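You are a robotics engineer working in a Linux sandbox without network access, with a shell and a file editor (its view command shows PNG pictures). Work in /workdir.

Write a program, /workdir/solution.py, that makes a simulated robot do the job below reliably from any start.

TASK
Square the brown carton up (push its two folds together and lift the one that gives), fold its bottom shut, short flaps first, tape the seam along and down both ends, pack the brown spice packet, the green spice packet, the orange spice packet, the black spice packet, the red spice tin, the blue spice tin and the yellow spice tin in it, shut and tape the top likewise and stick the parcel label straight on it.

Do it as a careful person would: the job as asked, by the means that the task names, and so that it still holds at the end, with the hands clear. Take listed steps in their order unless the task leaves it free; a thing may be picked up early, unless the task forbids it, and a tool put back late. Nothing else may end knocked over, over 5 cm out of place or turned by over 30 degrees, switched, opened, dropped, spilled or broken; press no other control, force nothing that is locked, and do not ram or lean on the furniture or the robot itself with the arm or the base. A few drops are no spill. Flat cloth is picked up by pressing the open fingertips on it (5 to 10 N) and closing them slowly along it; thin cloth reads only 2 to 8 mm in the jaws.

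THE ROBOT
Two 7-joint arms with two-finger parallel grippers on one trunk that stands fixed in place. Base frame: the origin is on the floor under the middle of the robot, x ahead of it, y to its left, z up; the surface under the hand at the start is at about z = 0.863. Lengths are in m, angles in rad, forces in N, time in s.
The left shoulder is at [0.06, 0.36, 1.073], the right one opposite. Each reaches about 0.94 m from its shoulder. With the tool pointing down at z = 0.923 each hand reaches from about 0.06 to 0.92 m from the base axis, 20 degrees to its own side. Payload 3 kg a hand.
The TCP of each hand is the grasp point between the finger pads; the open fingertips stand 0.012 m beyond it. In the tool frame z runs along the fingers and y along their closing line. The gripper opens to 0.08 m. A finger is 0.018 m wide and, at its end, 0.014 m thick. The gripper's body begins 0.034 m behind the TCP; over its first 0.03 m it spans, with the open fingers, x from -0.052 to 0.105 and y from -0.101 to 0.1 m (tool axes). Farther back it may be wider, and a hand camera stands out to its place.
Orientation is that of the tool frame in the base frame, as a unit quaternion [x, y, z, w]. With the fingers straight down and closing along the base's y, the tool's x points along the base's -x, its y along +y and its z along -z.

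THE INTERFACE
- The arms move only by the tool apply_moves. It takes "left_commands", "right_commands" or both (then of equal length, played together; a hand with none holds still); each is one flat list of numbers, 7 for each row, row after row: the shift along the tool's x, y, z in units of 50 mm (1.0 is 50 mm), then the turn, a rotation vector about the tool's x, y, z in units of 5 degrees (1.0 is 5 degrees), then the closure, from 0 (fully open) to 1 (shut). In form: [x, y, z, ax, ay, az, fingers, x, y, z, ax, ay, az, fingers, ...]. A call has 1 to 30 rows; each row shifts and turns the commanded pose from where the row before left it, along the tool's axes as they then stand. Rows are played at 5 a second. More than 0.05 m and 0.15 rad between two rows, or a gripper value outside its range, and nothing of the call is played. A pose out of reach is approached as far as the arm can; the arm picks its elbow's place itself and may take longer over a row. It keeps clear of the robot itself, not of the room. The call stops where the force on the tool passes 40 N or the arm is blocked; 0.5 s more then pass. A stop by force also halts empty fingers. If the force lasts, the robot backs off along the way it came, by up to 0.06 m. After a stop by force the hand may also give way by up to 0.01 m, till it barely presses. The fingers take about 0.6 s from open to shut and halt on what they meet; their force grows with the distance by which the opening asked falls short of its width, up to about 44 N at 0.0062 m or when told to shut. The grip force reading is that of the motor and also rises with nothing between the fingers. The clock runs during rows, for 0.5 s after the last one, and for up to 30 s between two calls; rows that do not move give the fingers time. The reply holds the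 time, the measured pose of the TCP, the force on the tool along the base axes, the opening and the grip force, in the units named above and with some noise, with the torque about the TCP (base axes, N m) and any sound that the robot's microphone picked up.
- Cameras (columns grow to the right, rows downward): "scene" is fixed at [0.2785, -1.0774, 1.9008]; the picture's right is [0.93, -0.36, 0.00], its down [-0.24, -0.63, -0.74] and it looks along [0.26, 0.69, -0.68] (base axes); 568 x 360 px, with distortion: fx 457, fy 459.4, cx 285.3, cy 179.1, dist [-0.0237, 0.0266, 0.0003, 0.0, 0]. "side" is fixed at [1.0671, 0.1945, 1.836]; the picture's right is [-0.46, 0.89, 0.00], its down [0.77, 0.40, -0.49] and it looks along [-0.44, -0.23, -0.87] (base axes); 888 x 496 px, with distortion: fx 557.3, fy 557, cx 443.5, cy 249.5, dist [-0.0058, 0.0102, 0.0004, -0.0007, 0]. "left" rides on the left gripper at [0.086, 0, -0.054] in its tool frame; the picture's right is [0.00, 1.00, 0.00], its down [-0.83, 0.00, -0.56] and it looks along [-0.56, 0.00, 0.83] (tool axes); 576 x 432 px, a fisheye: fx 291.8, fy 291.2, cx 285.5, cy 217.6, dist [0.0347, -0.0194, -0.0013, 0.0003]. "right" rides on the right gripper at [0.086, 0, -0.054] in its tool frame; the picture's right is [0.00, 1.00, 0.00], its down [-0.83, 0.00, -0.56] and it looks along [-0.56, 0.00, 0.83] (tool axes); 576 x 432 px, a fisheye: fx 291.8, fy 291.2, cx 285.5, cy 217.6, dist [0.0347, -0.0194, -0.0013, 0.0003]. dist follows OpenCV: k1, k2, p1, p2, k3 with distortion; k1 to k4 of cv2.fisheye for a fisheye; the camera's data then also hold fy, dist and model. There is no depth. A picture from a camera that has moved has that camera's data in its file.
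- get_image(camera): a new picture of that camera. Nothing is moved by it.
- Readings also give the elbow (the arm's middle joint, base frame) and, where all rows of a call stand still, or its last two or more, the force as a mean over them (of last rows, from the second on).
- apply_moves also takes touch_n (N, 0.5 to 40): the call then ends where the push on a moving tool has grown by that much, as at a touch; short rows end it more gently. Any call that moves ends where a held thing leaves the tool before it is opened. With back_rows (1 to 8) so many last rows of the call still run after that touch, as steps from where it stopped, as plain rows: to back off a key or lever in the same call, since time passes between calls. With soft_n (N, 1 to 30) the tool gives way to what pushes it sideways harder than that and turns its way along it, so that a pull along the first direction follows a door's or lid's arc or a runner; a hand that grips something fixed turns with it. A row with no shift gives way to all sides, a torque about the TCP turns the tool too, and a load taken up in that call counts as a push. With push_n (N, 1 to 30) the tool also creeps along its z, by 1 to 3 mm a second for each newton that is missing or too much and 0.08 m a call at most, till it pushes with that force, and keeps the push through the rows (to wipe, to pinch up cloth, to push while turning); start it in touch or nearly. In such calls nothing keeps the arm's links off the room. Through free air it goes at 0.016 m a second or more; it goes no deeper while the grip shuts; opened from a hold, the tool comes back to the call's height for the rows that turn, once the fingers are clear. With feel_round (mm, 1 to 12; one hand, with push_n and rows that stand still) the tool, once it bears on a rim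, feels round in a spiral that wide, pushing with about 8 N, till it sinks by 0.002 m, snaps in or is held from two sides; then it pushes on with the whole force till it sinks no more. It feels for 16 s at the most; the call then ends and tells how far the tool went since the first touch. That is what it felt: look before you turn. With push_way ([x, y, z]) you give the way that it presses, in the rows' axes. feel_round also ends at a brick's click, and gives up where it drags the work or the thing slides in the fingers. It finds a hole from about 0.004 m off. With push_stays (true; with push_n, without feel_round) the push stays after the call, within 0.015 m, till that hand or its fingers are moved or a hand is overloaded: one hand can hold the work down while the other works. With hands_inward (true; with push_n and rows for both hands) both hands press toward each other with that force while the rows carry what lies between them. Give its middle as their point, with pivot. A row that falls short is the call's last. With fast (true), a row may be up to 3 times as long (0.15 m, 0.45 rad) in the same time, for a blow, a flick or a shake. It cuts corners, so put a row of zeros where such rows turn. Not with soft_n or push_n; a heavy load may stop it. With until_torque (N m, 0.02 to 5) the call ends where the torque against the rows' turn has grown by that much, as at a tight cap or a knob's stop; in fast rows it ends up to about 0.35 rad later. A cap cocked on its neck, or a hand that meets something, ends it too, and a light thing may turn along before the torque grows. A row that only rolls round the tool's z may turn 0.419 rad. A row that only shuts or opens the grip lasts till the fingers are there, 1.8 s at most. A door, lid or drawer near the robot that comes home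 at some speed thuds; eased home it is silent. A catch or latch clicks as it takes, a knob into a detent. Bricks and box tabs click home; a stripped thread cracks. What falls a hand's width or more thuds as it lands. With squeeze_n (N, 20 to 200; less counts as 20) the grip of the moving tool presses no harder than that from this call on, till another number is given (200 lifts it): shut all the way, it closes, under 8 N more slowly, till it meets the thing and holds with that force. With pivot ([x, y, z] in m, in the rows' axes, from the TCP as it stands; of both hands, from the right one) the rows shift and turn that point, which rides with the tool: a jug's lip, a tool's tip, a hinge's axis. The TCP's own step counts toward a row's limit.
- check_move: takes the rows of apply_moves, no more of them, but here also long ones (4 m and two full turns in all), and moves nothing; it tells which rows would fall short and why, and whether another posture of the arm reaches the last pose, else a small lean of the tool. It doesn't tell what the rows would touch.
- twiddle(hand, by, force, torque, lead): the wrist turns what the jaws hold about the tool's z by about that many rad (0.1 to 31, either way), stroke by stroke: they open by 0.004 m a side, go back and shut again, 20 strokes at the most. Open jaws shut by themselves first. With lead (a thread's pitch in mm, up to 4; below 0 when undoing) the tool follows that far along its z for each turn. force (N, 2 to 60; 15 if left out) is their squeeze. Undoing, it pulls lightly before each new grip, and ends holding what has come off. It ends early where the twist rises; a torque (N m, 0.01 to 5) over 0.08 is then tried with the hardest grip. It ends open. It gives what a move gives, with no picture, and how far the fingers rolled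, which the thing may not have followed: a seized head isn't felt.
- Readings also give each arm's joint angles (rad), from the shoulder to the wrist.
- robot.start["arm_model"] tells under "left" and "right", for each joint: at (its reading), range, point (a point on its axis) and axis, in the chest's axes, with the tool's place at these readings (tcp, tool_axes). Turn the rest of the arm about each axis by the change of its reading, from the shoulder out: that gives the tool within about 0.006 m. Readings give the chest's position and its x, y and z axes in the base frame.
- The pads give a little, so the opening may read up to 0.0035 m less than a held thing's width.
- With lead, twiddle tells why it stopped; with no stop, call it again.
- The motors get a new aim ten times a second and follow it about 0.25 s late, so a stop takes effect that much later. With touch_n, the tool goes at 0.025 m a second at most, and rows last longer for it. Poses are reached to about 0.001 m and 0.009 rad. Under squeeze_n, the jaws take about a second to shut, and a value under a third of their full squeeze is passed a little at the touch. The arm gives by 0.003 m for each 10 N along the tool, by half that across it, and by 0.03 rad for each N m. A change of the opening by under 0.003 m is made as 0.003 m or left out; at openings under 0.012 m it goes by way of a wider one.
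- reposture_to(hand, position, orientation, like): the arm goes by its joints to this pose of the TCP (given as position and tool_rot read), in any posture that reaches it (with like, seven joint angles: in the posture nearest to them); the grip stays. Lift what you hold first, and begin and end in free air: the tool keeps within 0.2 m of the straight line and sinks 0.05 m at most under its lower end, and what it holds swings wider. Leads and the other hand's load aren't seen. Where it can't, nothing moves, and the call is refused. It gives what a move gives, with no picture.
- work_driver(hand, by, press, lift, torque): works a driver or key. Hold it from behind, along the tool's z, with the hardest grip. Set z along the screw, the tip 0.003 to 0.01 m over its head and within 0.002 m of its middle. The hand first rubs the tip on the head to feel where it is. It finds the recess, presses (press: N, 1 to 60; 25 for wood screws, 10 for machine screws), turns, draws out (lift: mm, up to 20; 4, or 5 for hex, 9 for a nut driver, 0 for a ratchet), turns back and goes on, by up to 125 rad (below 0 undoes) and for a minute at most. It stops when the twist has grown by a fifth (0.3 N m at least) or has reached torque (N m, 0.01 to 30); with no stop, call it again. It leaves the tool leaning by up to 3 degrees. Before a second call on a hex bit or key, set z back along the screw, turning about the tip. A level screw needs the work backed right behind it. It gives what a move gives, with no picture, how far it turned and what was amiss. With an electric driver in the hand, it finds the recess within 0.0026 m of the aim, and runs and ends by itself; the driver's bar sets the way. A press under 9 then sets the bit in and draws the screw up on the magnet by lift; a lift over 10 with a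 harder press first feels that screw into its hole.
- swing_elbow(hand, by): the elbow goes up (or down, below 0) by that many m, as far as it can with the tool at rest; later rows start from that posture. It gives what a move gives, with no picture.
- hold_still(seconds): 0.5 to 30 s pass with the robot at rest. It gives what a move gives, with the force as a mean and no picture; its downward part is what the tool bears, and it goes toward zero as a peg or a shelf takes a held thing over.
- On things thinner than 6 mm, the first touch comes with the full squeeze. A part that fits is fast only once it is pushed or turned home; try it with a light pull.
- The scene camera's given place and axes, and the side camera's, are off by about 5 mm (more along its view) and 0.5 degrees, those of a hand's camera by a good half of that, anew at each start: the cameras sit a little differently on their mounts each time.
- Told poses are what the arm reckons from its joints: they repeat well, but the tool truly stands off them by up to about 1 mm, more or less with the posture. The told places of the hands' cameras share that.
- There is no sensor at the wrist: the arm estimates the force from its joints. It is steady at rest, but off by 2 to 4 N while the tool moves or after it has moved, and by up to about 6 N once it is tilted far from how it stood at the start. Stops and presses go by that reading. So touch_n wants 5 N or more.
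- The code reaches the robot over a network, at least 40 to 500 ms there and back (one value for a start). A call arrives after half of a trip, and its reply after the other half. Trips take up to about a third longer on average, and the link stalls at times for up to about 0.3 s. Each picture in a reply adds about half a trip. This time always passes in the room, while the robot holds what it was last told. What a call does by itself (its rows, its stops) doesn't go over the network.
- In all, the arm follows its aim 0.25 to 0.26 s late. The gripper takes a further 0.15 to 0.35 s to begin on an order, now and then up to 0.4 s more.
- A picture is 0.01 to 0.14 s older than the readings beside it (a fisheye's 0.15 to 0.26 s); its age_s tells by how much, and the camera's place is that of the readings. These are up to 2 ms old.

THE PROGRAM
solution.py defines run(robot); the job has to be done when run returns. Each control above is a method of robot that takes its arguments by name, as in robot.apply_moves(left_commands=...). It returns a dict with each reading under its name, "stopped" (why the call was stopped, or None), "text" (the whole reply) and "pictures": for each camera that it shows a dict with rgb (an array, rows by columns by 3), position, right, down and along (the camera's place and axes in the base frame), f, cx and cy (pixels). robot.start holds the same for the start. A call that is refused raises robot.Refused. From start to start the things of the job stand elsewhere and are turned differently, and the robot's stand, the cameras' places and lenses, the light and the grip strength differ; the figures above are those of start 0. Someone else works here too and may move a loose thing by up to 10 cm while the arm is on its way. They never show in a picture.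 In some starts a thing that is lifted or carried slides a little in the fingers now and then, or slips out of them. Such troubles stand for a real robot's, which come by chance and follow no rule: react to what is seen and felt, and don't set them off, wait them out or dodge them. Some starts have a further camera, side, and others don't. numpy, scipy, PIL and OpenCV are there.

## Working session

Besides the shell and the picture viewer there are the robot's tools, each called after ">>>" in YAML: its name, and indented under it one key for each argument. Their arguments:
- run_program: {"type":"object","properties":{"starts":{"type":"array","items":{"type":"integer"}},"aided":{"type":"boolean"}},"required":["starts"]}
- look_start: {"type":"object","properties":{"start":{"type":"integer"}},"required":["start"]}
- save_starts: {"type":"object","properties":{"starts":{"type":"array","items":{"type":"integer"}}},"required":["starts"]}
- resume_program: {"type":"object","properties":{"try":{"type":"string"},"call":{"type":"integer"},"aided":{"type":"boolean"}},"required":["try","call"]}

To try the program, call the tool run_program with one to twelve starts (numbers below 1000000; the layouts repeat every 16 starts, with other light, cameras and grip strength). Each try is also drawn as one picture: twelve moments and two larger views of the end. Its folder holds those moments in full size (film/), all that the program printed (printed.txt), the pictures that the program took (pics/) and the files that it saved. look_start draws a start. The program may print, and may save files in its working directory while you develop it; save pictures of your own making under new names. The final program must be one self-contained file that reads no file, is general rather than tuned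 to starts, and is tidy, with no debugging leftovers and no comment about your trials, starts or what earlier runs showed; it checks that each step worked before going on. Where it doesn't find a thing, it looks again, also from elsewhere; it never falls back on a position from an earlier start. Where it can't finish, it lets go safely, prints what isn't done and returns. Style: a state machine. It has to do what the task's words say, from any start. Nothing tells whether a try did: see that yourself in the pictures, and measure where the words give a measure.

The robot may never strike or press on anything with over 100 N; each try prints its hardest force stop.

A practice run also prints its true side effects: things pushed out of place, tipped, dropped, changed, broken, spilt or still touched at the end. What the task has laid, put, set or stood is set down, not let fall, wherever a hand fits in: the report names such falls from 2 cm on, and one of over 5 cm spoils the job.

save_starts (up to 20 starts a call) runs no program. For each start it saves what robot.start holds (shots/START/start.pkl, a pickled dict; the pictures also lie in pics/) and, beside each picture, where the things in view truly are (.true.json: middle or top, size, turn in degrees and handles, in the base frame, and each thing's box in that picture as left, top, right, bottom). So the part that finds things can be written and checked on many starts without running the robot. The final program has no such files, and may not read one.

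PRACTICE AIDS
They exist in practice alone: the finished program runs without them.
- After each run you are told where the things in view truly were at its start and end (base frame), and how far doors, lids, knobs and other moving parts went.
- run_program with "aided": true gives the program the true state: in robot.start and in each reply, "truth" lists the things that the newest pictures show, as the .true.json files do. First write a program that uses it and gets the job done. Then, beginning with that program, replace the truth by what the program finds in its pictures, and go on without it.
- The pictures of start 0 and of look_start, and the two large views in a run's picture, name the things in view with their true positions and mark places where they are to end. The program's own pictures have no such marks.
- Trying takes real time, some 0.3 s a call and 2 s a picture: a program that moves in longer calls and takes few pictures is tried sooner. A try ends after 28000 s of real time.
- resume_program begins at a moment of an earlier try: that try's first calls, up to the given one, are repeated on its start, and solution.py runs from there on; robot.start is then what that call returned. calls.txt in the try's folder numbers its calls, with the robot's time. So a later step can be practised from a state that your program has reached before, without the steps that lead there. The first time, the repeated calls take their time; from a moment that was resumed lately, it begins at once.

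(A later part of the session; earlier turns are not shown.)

```bash
cd /workdir; ls; cmp solution.py final_v3.py && echo same; wc -l solution.py; ls runs | tail -30
```

```text
__pycache__
dev
dev_bak_097
dev_bak_107
final_v1.py
final_v2.py
final_v3.py
pics
runs
shots
solution.py
start0
v
same
1822 solution.py
107_start81
107_start82
107_start83
107_start84
107_start85
107_start86
107_start87
107_start88
107_start89
107_start90
107_start91
108_start89
109_start89
110_start89
111_start89
112_start89
113_start89
114_start89
115_start100
115_start101
115_start87
115_start88
115_start92
115_start93
115_start94
115_start95
115_start96
115_start97
115_start98
115_start99
```

```bash
cd /workdir; cat runs/115_start95/printed.txt | head -60; ls runs/115_start95/pics | head -80; cat runs/115_start95/calls.txt | head -60
```

```text
clear: not where it was: black
clear: not where it was: black
clear: not where it was: black
clear: not where it was: black
clear: not where it was: black
clear: not where it was: black
clear: not where it was: black
clear: not where it was: black
clear: not where it was: black
clear: not where it was: black
clear: not where it was: black
clear: not where it was: black
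Not done: square the carton up; fold the bottom shut; tape the bottom; pack the brown item; pack the green item; pack the orange item; pack the black item; pack the red item; pack the blue item; pack the yellow item; fold the top shut; tape the top; stick the label on straight; see that the tape gun is in its place.
000_left.json
000_left.png
000_right.json
000_right.png
000_scene.json
000_scene.png
000_side.json
000_side.png
002_left.json
002_left.png
003_right.json
003_right.png
006_left.json
006_left.png
007_right.json
007_right.png
009_left.json
009_left.png
010_right.json
010_right.png
014_left.json
014_left.png
022_left.json
022_left.png
024_left.json
024_left.png
029_left.json
029_left.png
037_left.json
037_left.png
039_left.json
039_left.png
042_left.json
042_left.png
044_left.json
044_left.png
048_left.json
048_left.png
056_left.json
056_left.png
058_left.json
058_left.png
061_left.json
061_left.png
063_left.json
063_left.png
067_left.json
067_left.png
074_left.json
074_left.png
077_left.json
077_left.png
079_left.json
079_left.png
081_left.json
081_left.png
085_left.json
085_left.png
092_left.json
092_left.png
094_left.json
094_left.png
096_left.json
096_left.png
099_left.json
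099_left.png
103_left.json
103_left.png
110_left.json
110_left.png
112_left.json
112_left.png
114_left.json
114_left.png
116_left.json
116_left.png
120_left.json
120_left.png
127_left.json
127_left.png
1 2.2 s apply_moves
2 2.5 s get_image
3 2.9 s get_image
4 5.6 s apply_moves
5 5.8 s get_image
6 6.2 s get_image
7 10.3 s apply_moves
8 10.6 s get_image
9 11.0 s get_image
10 32.7 s apply_moves
11 32.9 s get_image
12 35.3 s apply_moves
13 37.4 s apply_moves
14 39.2 s apply_moves
15 40.1 s apply_moves
16 45.7 s apply_moves
17 46.0 s get_image
18 48.6 s apply_moves
19 48.9 s get_image
20 59.8 s apply_moves
21 61.4 s apply_moves
22 62.4 s swing_elbow
23 62.7 s get_image
24 65.2 s apply_moves
25 67.3 s apply_moves
26 69.0 s apply_moves
27 70.0 s apply_moves
28 75.5 s apply_moves
29 75.8 s get_image
30 78.5 s apply_moves
31 78.7 s get_image
32 82.8 s apply_moves
33 83.0 s get_image
34 85.8 s apply_moves
35 86.0 s get_image
36 97.0 s apply_moves
37 98.3 s swing_elbow
38 98.6 s get_image
39 100.9 s apply_moves
40 103.1 s apply_moves
41 105.0 s apply_moves
42 106.0 s apply_moves
43 111.6 s apply_moves
44 111.8 s get_image
45 114.6 s apply_moves
46 114.8 s get_image
47 118.9 s apply_moves
48 119.2 s get_image
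49 121.9 s apply_moves
50 122.1 s get_image
51 133.0 s apply_moves
52 134.1 s swing_elbow
53 134.3 s get_image
54 136.7 s apply_moves
55 138.9 s apply_moves
56 140.6 s apply_moves
57 141.6 s apply_moves
58 147.1 s apply_moves
59 147.5 s get_image
60 150.2 s apply_moves
```

```bash
cd /workdir; cat dev/b_sight.py
```

```text
# ---------------------------------------------------------------- the shapes of things

HALF_L, HALF_W, FLAP = 0.122, 0.0875, 0.085
ITEMS = ("brown", "green", "orange", "black", "red", "blue", "yellow")
TINS = ITEMS[4:]


def block(x0, x1, y0, y1, z0, z1):
    return np.array([(x, y, z) for z in (z0, z1) for x in (x0, x1) for y in (y0, y1)], float)


def drum(x, y, r, z0, z1, arc=range(0, 360, 20)):
    return np.array([(x + r * cosd(a), y + r * sind(a), z) for z in (z0, z1) for a in arc])


def drawing(*corners):
    """A drawing on the leaning page of the leaflet, from its corners as (sideways, height)."""
    return np.array([(h / 2, -u, h) for u, h in corners])


def on_edge(hub_side):
    """The tape gun standing on its edge, with the roll's hub to the left (1) or right (-1)."""
    pitch = {1: 20, -1: -6.6}[hub_side]
    axes = np.array([(cosd(pitch), sind(pitch), 0), (0, 0, hub_side), hub_side * np.array([sind(pitch), -cosd(pitch), 0])])
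    parts = [("orange", drum(0.1315, 0.027, 0.053, 0.004, 0.054)), ("red", block(-0.067, 0.067, -0.011, 0.011, 0.016, 0.042))]
    return [(colour, (corners - (-0.067, 0.011 * hub_side, 0.029)) @ axes.T - 0.067 * X) for colour, corners in parts]


HUB_SIDE = {"gun on its roll": 1, "gun on its roller": -1}
# A thing is a list of convex parts, each with its colour, in the thing's own axes and above the table.
SHAPES = {
    **{name: [(name, block(-0.035, 0.035, -0.022, 0.022, 0, 0.038))] for name in ITEMS[:4]},
    **{name: [(name, drum(0, 0, 0.0235, 0.008, 0.039))] for name in TINS},
    "flat": [("card", block(-0.206, 0.206, -0.1355, 0.1355, 0, 0.01))],
    "gun": [("red", drum(0.1315, 0.027, 0.036, 0.054, 0.055)), ("red", block(-0.067, 0.067, -0.011, 0.011, 0.016, 0.042))],
    "feeder": [("dark", block(-0.028, 0.08, -0.059, 0.059, 0, 0.074)), ("print", block(-0.057, 0.057, -0.038, 0.038, 0.075, 0.075))],
    "label": [("pale", block(-0.038, 0.057, -0.038, 0.038, 0.105, 0.105))],
    "leaflet": [("ink", drawing((-0.146, 0.055), (-0.113, 0.082), (-0.05, 0.062), (-0.052, 0.035), (-0.085, 0.013), (-0.144, 0.033))),
                ("ink", drawing((0.054, 0.014), (0.054, 0.076), (0.151, 0.076), (0.151, 0.014))),
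                ("ink", drawing((-0.097, 0.142), (-0.065, 0.158), (-0.005, 0.14), (-0.006, 0.115), (-0.035, 0.097), (-0.094, 0.118)))],
}
YAWS = {**dict.fromkeys([*ITEMS, "on its side"], range(0, 180, 20)), **dict.fromkeys(TINS, [0]), "leaning": range(0, 360, 20),
        "flat": range(0, 180, 6), "gun": range(0, 360, 10), "feeder": range(-45, 46, 10), "leaflet": range(-40, 41, 5)}
# How much higher than usual an item lies that has fallen onto another.
RAISED = {"leaning": 0.02, "stacked": 0.039}


def forms(name):
    """The ways in which a thing may lie after a fall, each with its shape. The usual way has the thing's own name."""
    ways = {name: SHAPES[name]}
    if name == "gun":
        ways["gun upside down"] = [("red", drum(0.1315, -0.027, 0.036, 0.054, 0.055, range(210, 331, 20))),
                                   ("red", block(-0.067, 0.052, -0.011, 0.011, 0.01, 0.036))]
        ways.update({form: on_edge(side) for form, side in HUB_SIDE.items()})
    if name in ITEMS:
        [(_, corners)] = SHAPES[name]
        ways["stacked"] = [(name, corners + RAISED["stacked"] * Z)]
        if name in TINS:
            ways["upside down"] = [("brass", drum(0, 0, 0.0235, 0.038, 0.039))]
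            ways["on its side"] = [((name, "brass"), drum(0, 0.024, 0.0235, -0.019, 0.019)[:, [0, 2, 1]])]
        else:
            ways["on its end"] = [(name, block(-0.022, 0.022, -0.019, 0.019, 0, 0.07))]
            ways["leaning"] = [(name, (corners - 0.019 * Z) @ turn(Y, 40) + 0.037 * Z)]
    return ways


def lying_tube(angle):
    """The opened carton on its side, about the middle of its lower wall, with its narrow walls at that angle."""
    corners = block(-0.1233, 0.1233, -0.1355, 0.1355, 0, 1)
    return [("card", corners * [1, 1, 0.007 + 0.171 * sind(angle)] + 0.171 * cosd(angle) * corners[:, 2:] * X)]


def standing(height, angle):
    """The upright carton, with its upper long flaps hinged at that height and folded in by that angle."""
    ridge, top = 0.088 - FLAP * sind(angle), height + FLAP * cosd(angle) + 0.001
    return [("card", np.vstack([block(-0.1205, 0.1205, -0.087, 0.087, height - 0.101, height),
                                block(-0.121, 0.121, -0.079, 0.079, 0, height if angle else top),
                                block(-0.112, 0.112, -0.087, 0.087, 0, height), block(-0.112, 0.112, -ridge, ridge, top, top)]))]


def placed(points, pose):
    """Points of a thing in the base frame, for its pose: x, y, yaw and, for a carton that is not quite square, skew."""
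    yaw, skewed = pose[2], sum(pose[2:])
    return np.asarray(points, float) @ [[cosd(yaw), sind(yaw), 0], [-sind(skewed), cosd(skewed), 0], Z] + [pose[0], pose[1], TABLE]


# ---------------------------------------------------------------- sight

# Hue, its spread, and the saturation from which a colour counts in full.
HUES = {"brown": (19, 5, 0.48), "green": (96, 22, 0.33), "orange": (31, 5, 0.6), "red": (1, 8, 0.48),
        "blue": (220, 20, 0.42), "yellow": (48, 7, 0.68), "brass": (42, 6, 0.3), "card": (29, 10, 0.3), "ink": (26, 14, 0.28)}
CELL = 0.004
AREA = np.stack(np.meshgrid(np.arange(0.15, 1.15, CELL), np.arange(-0.85, 0.65, CELL), [TABLE], indexing="ij"), -1)[:, :, 0]


def ramp(v, none, full):
    return np.clip((v - none) / (full - none), 0, 1)


class View:
    """A picture of a hand camera, with its colours taken relative to those of the bare table.

    With `screen` set to the standing carton's pose, what lies behind that counts as out of sight."""

    def __init__(self, picture, hand, opening, mount):
        self.picture, self.hand, self.screen = picture, hand, None
        self.remount(mount)
        rgb = cv2.GaussianBlur(np.float32(picture["rgb"]), (0, 0), 0.8)
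        row, column = np.indices(rgb.shape[:2]) - np.array([picture["cy"], picture["cx"]])[:, None, None]
        aside = abs(column) - 1180 * opening
        finger = (row > 64) & (aside > -10) & (aside < 58 + 1.1 * (row - 64))
        self.hidden = finger | (row > 155) | (np.hypot(row, column) > 1.07 * picture["f"])
        self.maps = {}

        bare = self.sample(rgb, AREA[40:190:3, 70:295:3]).reshape(-1, 3)
        bare = bare[bare.min(1) >= 0.8 * bare.max(1)]
        bare = bare if len(bare) > 50 else rgb.reshape(-1, 3)
        white = np.median(bare[bare[:, 1] >= np.median(bare[:, 1])], axis=0)
        self.hue, saturation, self.value = cv2.split(cv2.cvtColor(np.float32(rgb / white), cv2.COLOR_RGB2HSV))
        self.saturation = saturation * self.value / (self.value + 0.04)

    def remount(self, mount):
        """Corrects the camera's told place by a shift and a small turn in its own axes."""
        told = np.array([self.picture[k] for k in ("right", "down", "along")], float)
        self.eye = self.picture["position"] + mount[:3] @ told
        self.axes = Rotation.from_rotvec(mount[3:]).as_matrix().T @ told
        self.plans = {}

    def cast(self, points):
        """The places on the table that these points hide."""
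        return self.eye + (points - self.eye) * ((self.eye[2] - TABLE) / np.maximum(self.eye[2] - points[:, 2:], 0.01))

    def sample(self, image, points):
        """What a picture-sized array holds where the points show, and NaN where they don't."""
        x, y, z = np.moveaxis((points - self.eye) @ self.axes.T, -1, 0)
        c, r = self.picture, np.maximum(np.hypot(x, y), 1e-9)
        angle = np.minimum(np.arctan2(r, z), 1.3)
        scale = angle * np.polyval([*c["dist"][::-1], 1], angle ** 2) / r
        u, v = np.float32(x * scale * c["f"] + c["cx"]), np.float32(y * scale * c["fy"] + c["cy"])
        values = cv2.remap(image, u, v, cv2.INTER_LINEAR, borderMode=cv2.BORDER_REPLICATE)
        values[cv2.remap(self.hidden.view(np.uint8), u, v, cv2.INTER_NEAREST, borderValue=1) > 0] = np.nan
        if self.screen is not None:
            values[self.screened(points)] = np.nan
        return values

    def screened(self, points):
        """Whether the lines of sight to these points pass through the carton."""
        eye, ends = ((p - placed((0, 0, 0), self.screen)) @ turn(Z, self.screen[2]) for p in (self.eye, points))
        low, high = ((np.array(corner) - eye) / (ends - eye) for corner in ((-HALF_L, -HALF_W, -1), (HALF_L, HALF_W, 0.185)))
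        return np.minimum(low, high).max(-1) < np.minimum(np.maximum(low, high).min(-1), 1)

    def likeness(self, colour):
        """From 0 to 1 for each pixel. Several colours stand for a pattern of them."""
        if colour not in self.maps:
            if isinstance(colour, tuple):
                like = cv2.morphologyEx(np.max([self.likeness(one) for one in colour], axis=0), cv2.MORPH_CLOSE, np.ones((7, 7)))
            elif colour in HUES:
                hue, spread, full = HUES[colour]
                like = np.exp(-0.5 * (wrap(self.hue - hue) / spread) ** 2) * ramp(self.saturation, 0.05, full)
                like = like * (ramp(self.saturation, 0.75, 0.5) if colour in ("card", "brass") else 1)
            elif colour == "black":
                like = cv2.morphologyEx(ramp(self.value, 0.75, 0.27) * ramp(self.saturation, 0.45, 0.25), cv2.MORPH_CLOSE, np.ones((7, 7)))
            elif colour == "dark":
                like = ramp(self.value, 0.75, 0.4) * ramp(self.saturation, 0.45, 0.25)
            elif colour == "bright":
                like = ramp(self.value, 0.55, 0.85) * ramp(self.saturation, 0.28, 0.12)
            elif colour == "pale":
                like = ramp(self.value, 0.35, 0.6) * ramp(self.saturation, 0.28, 0.12)
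            else:
                like = 1 - self.likeness("dark")
            self.maps[colour] = np.float32(like)
        return self.maps[colour]

    def learn(self, colour, points):
        """Takes all that differs from the usual colour at these points as a colour of its own."""
        hue, saturation = (np.nanmedian(self.sample(channel, points)) for channel in (self.hue, self.saturation))
        self.maps[colour] = np.float32(1 - np.exp(-0.5 * ((wrap(self.hue - hue) / 7) ** 2 + ((self.saturation - saturation) / 0.12) ** 2)))

    def contrast(self, colour, corners, reach):
        """Round the outline of a convex part: by how much more of its colour there is just inside than just outside."""
        ahead = corners.mean(0) - self.eye
        plane = tool(ahead, self.axes[0])[:, :2]
        rays = corners - self.eye
        flat = rays @ plane * (ahead @ ahead / np.maximum(rays @ ahead, 1e-3))[:, None]
        hull = flat[cv2.convexHull(np.float32(flat), returnPoints=False)[:, 0]]
        edges = np.roll(hull, -1, axis=0) - hull
        lengths = np.linalg.norm(edges, axis=1) + 1e-9
        ends = np.cumsum(lengths)
        along = (np.arange(90) + 0.5) / 90 * ends[-1]
        k = np.searchsorted(ends, along)
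        way = edges[k] / lengths[k, None]
        points = hull[k] + way * (along - ends[k] + lengths[k])[:, None]
        offsets = reach * np.array([-7, -5, -3, -1, 1, 3, 5, 7])[:, None, None] / 8
        values = self.sample(self.likeness(colour), self.eye + ahead + (points + offsets * way[:, ::-1] * [1, -1]) @ plane.T)
        steps = values[:4].mean(0) - values[4:].mean(0)
        return steps[~np.isnan(steps)]


def plan(views, colour, height):
    """A map, seen from above, of where a colour shows at some height over the table."""
    for v in views:
        if (colour, height) not in v.plans:
            v.plans[colour, height] = v.sample(v.likeness(colour), AREA + height * Z)
    maps = np.array([v.plans[colour, height] for v in views])
    return np.nansum(maps, axis=0) / np.maximum((~np.isnan(maps)).sum(0), 1).astype(np.float32)


def agreement(views, parts, pose, reach=0.005):
    """How well a thing at that pose explains the pictures: near 1 at best, near 0 where it is not there or not in sight."""
    steps = np.concatenate([v.contrast(colour, placed(corners, pose), reach) for colour, corners in parts for v in views])
    return float(steps.sum() / max(len(steps), 45 * len(parts)))


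def refine(views, parts, pose, spread=0.012):
    """The pose near this one that explains the pictures best, and its agreement."""
    size = max(np.ptp(np.vstack([c for _, c in parts])[:, :2], axis=0)) / 2
    for reach in np.geomspace(spread, 0.005, 2 if spread < 0.02 else 3):
        simplex = np.vstack([pose, pose + np.diag([reach, reach] + [math.degrees(reach / size)] * (len(pose) - 2)) * 0.6])
        best = minimize(lambda p: -agreement(views, parts, p, reach), pose, method="Nelder-Mead",
                        options={"initial_simplex": simplex, "xatol": 0.1, "fatol": 0.001, "maxfev": 30 * len(pose)})
        pose = best.x
    return pose, -best.fun


def search(views, parts, yaws, where):
    """The best pose for a thing among the cells `where`, and its agreement."""
    scores = []
    for yaw in yaws:
        total = 0
        for colour, corners in parts:
            cells = placed(corners, (0, 0, yaw))[:, 1::-1] / CELL
            n = int(abs(cells).max()) + 6
            inside = cv2.fillConvexPoly(np.zeros((2 * n + 1, 2 * n + 1), np.float32), cv2.convexHull(np.int32(np.round(cells + n))), 1)
            round_it = cv2.dilate(inside, np.ones((7, 7))) - inside
            height = round(float(corners[:, 2].max() if len(corners) > 6 else corners[:, 2].mean()), 3)
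            total = total + cv2.filter2D(plan(views, colour, height), -1, inside / inside.sum() - round_it / round_it.sum())
        scores.append(total)
    best, found = np.where(where, np.max(scores, axis=0), -9), []
    while len(found) < (2 if any(a > 0.25 for _, a in found) else 8):
        i, j = np.unravel_index(np.argmax(best), best.shape)
        starts = [(*AREA[i, j, :2], yaw) + shift for yaw in yaws for shift in (0 * X, *(0.014 * turn(Z, a) @ X for a in range(0, 360, 60)))]
        pose, score = refine(views, parts, max(starts, key=lambda pose: agreement(views, parts, pose, 0.012)))
        found.append((pose, score * (np.linalg.norm(AREA[where][:, :2] - pose[:2], axis=1).min() < 0.008)))
        best[max(i - 10, 0):i + 11, max(j - 10, 0):j + 11] = -9
    return max(found, key=lambda f: f[1])


def likeliest(views, name, ways):
    """The pose, agreement and form of the best of these ways to lie, each as (form, shape, cells). An odd one has to fit better."""
    fits = [(*search(views, parts, YAWS.get(form, YAWS[name]), where), form) for form, parts, where in ways if np.any(where)]
    return max(((pose, score - 0.08 * (name in ITEMS and form != name), form) for pose, score, form in fits), key=lambda fit: fit[1])


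def find_mounts(views):
    """How the two cameras truly sit on the hands: so that all views agree on where the table's pattern lies."""
    step = 0.0015
    cells = np.stack(np.meshgrid(np.arange(0.25, 0.95, step), np.arange(-0.6, 0.45, step), [TABLE], indexing="ij"), -1)[:, :, 0]
    patterns, bare = [], []
    for v in views:
        value = np.nan_to_num(v.sample(v.value, cells)) + 0.01
        patterns.append(np.uint8(np.clip(128 + 400 * (value / cv2.GaussianBlur(value, (0, 0), 8) - 1), 0, 255)))
        bare.append(cv2.erode(np.uint8(v.sample(v.likeness("pale"), cells) > 0.5), np.ones((25, 25))))
    pairs = []
    for a, b in itertools.combinations(range(len(views)), 2):
        here = cv2.goodFeaturesToTrack(patterns[a], 40, 0.1, 25, mask=bare[a] & bare[b], blockSize=15)
        if here is not None:
            there, found, _ = cv2.calcOpticalFlowPyrLK(patterns[a], patterns[b], here, None, winSize=(27, 27), maxLevel=2)
            ends = [cells[0, 0] + step * p[found > 0] @ np.array([Y, X]) for p in (here, there)]
            pairs.append([(views[k], (p - views[k].eye) @ views[k].axes.T) for k, p in zip((a, b), ends)])

    def misfit(sigmas):
        mounts = dict(zip(HANDS, sigmas.reshape(2, 6) * np.repeat([0.003, 0.005], 3)))
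        for v in views:
            v.remount(mounts[v.hand])
        gaps = [np.subtract(*(v.cast(v.eye + rays @ v.axes) for v, rays in pair))[:, :2].ravel() for pair in pairs]
        return np.concatenate([sigmas, *(g / 0.001 for g in gaps)]), mounts

    return misfit(least_squares(lambda s: misfit(s)[0], np.zeros(12), loss="cauchy").x)[1]


def table_corner(views):
    """The pose of the table's near left corner, from where its bright top ends."""
    ahead, aside = np.arange(0.13, 0.85, CELL), np.arange(-0.3, 0.6, CELL)
    cells, best = np.stack(np.meshgrid(ahead, aside, [0], indexing="ij"), -1)[:, :, 0], (-np.inf, None)
    for yaw in range(-6, 7):
        bright = np.array([v.sample(v.likeness("bright"), placed(cells, (0, 0, yaw))) for v in views])
        bright = np.nansum(bright, axis=0) / np.maximum((~np.isnan(bright)).sum(0), 1)
        near = np.convolve(bright[:, aside < 0.3].mean(1), [1, 1, 1, 0, -1, -1, -1], "same") * (ahead > 0.15) * (ahead < 0.34)
        left = np.convolve(bright[ahead > 0.35].mean(0), [-1, -1, -1, 0, 1, 1, 1], "same") * (aside > 0.3)
        corner = placed((ahead[near.argmax()], aside[left.argmax()], 0), (0, 0, yaw))
        best = max(best, (near.max() + left.max(), (*corner[:2], yaw)), key=lambda b: b[0])
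    return best[1]


def slotted_end(views, pose):
    """The flat carton's pose, turned so that its x runs from the narrow upper wall to the wide one."""
    slots = np.array([(-0.033, y, 0.009) for y in np.linspace(0.06, 0.125, 8) for y in (y, -y)])

    def shade(yaw):
        across = placed(slots, (*pose[:2], yaw)) + np.linspace(-0.008, 0.008, 9)[:, None, None] * (turn(Z, yaw) @ X)
        values = np.hstack([v.sample(v.value, across) for v in views])
        return np.nanmean(values.min(0) / values.max(0))
    return np.array([*pose[:2], wrap(min((pose[2], pose[2] + 180), key=shade), -90)])
```

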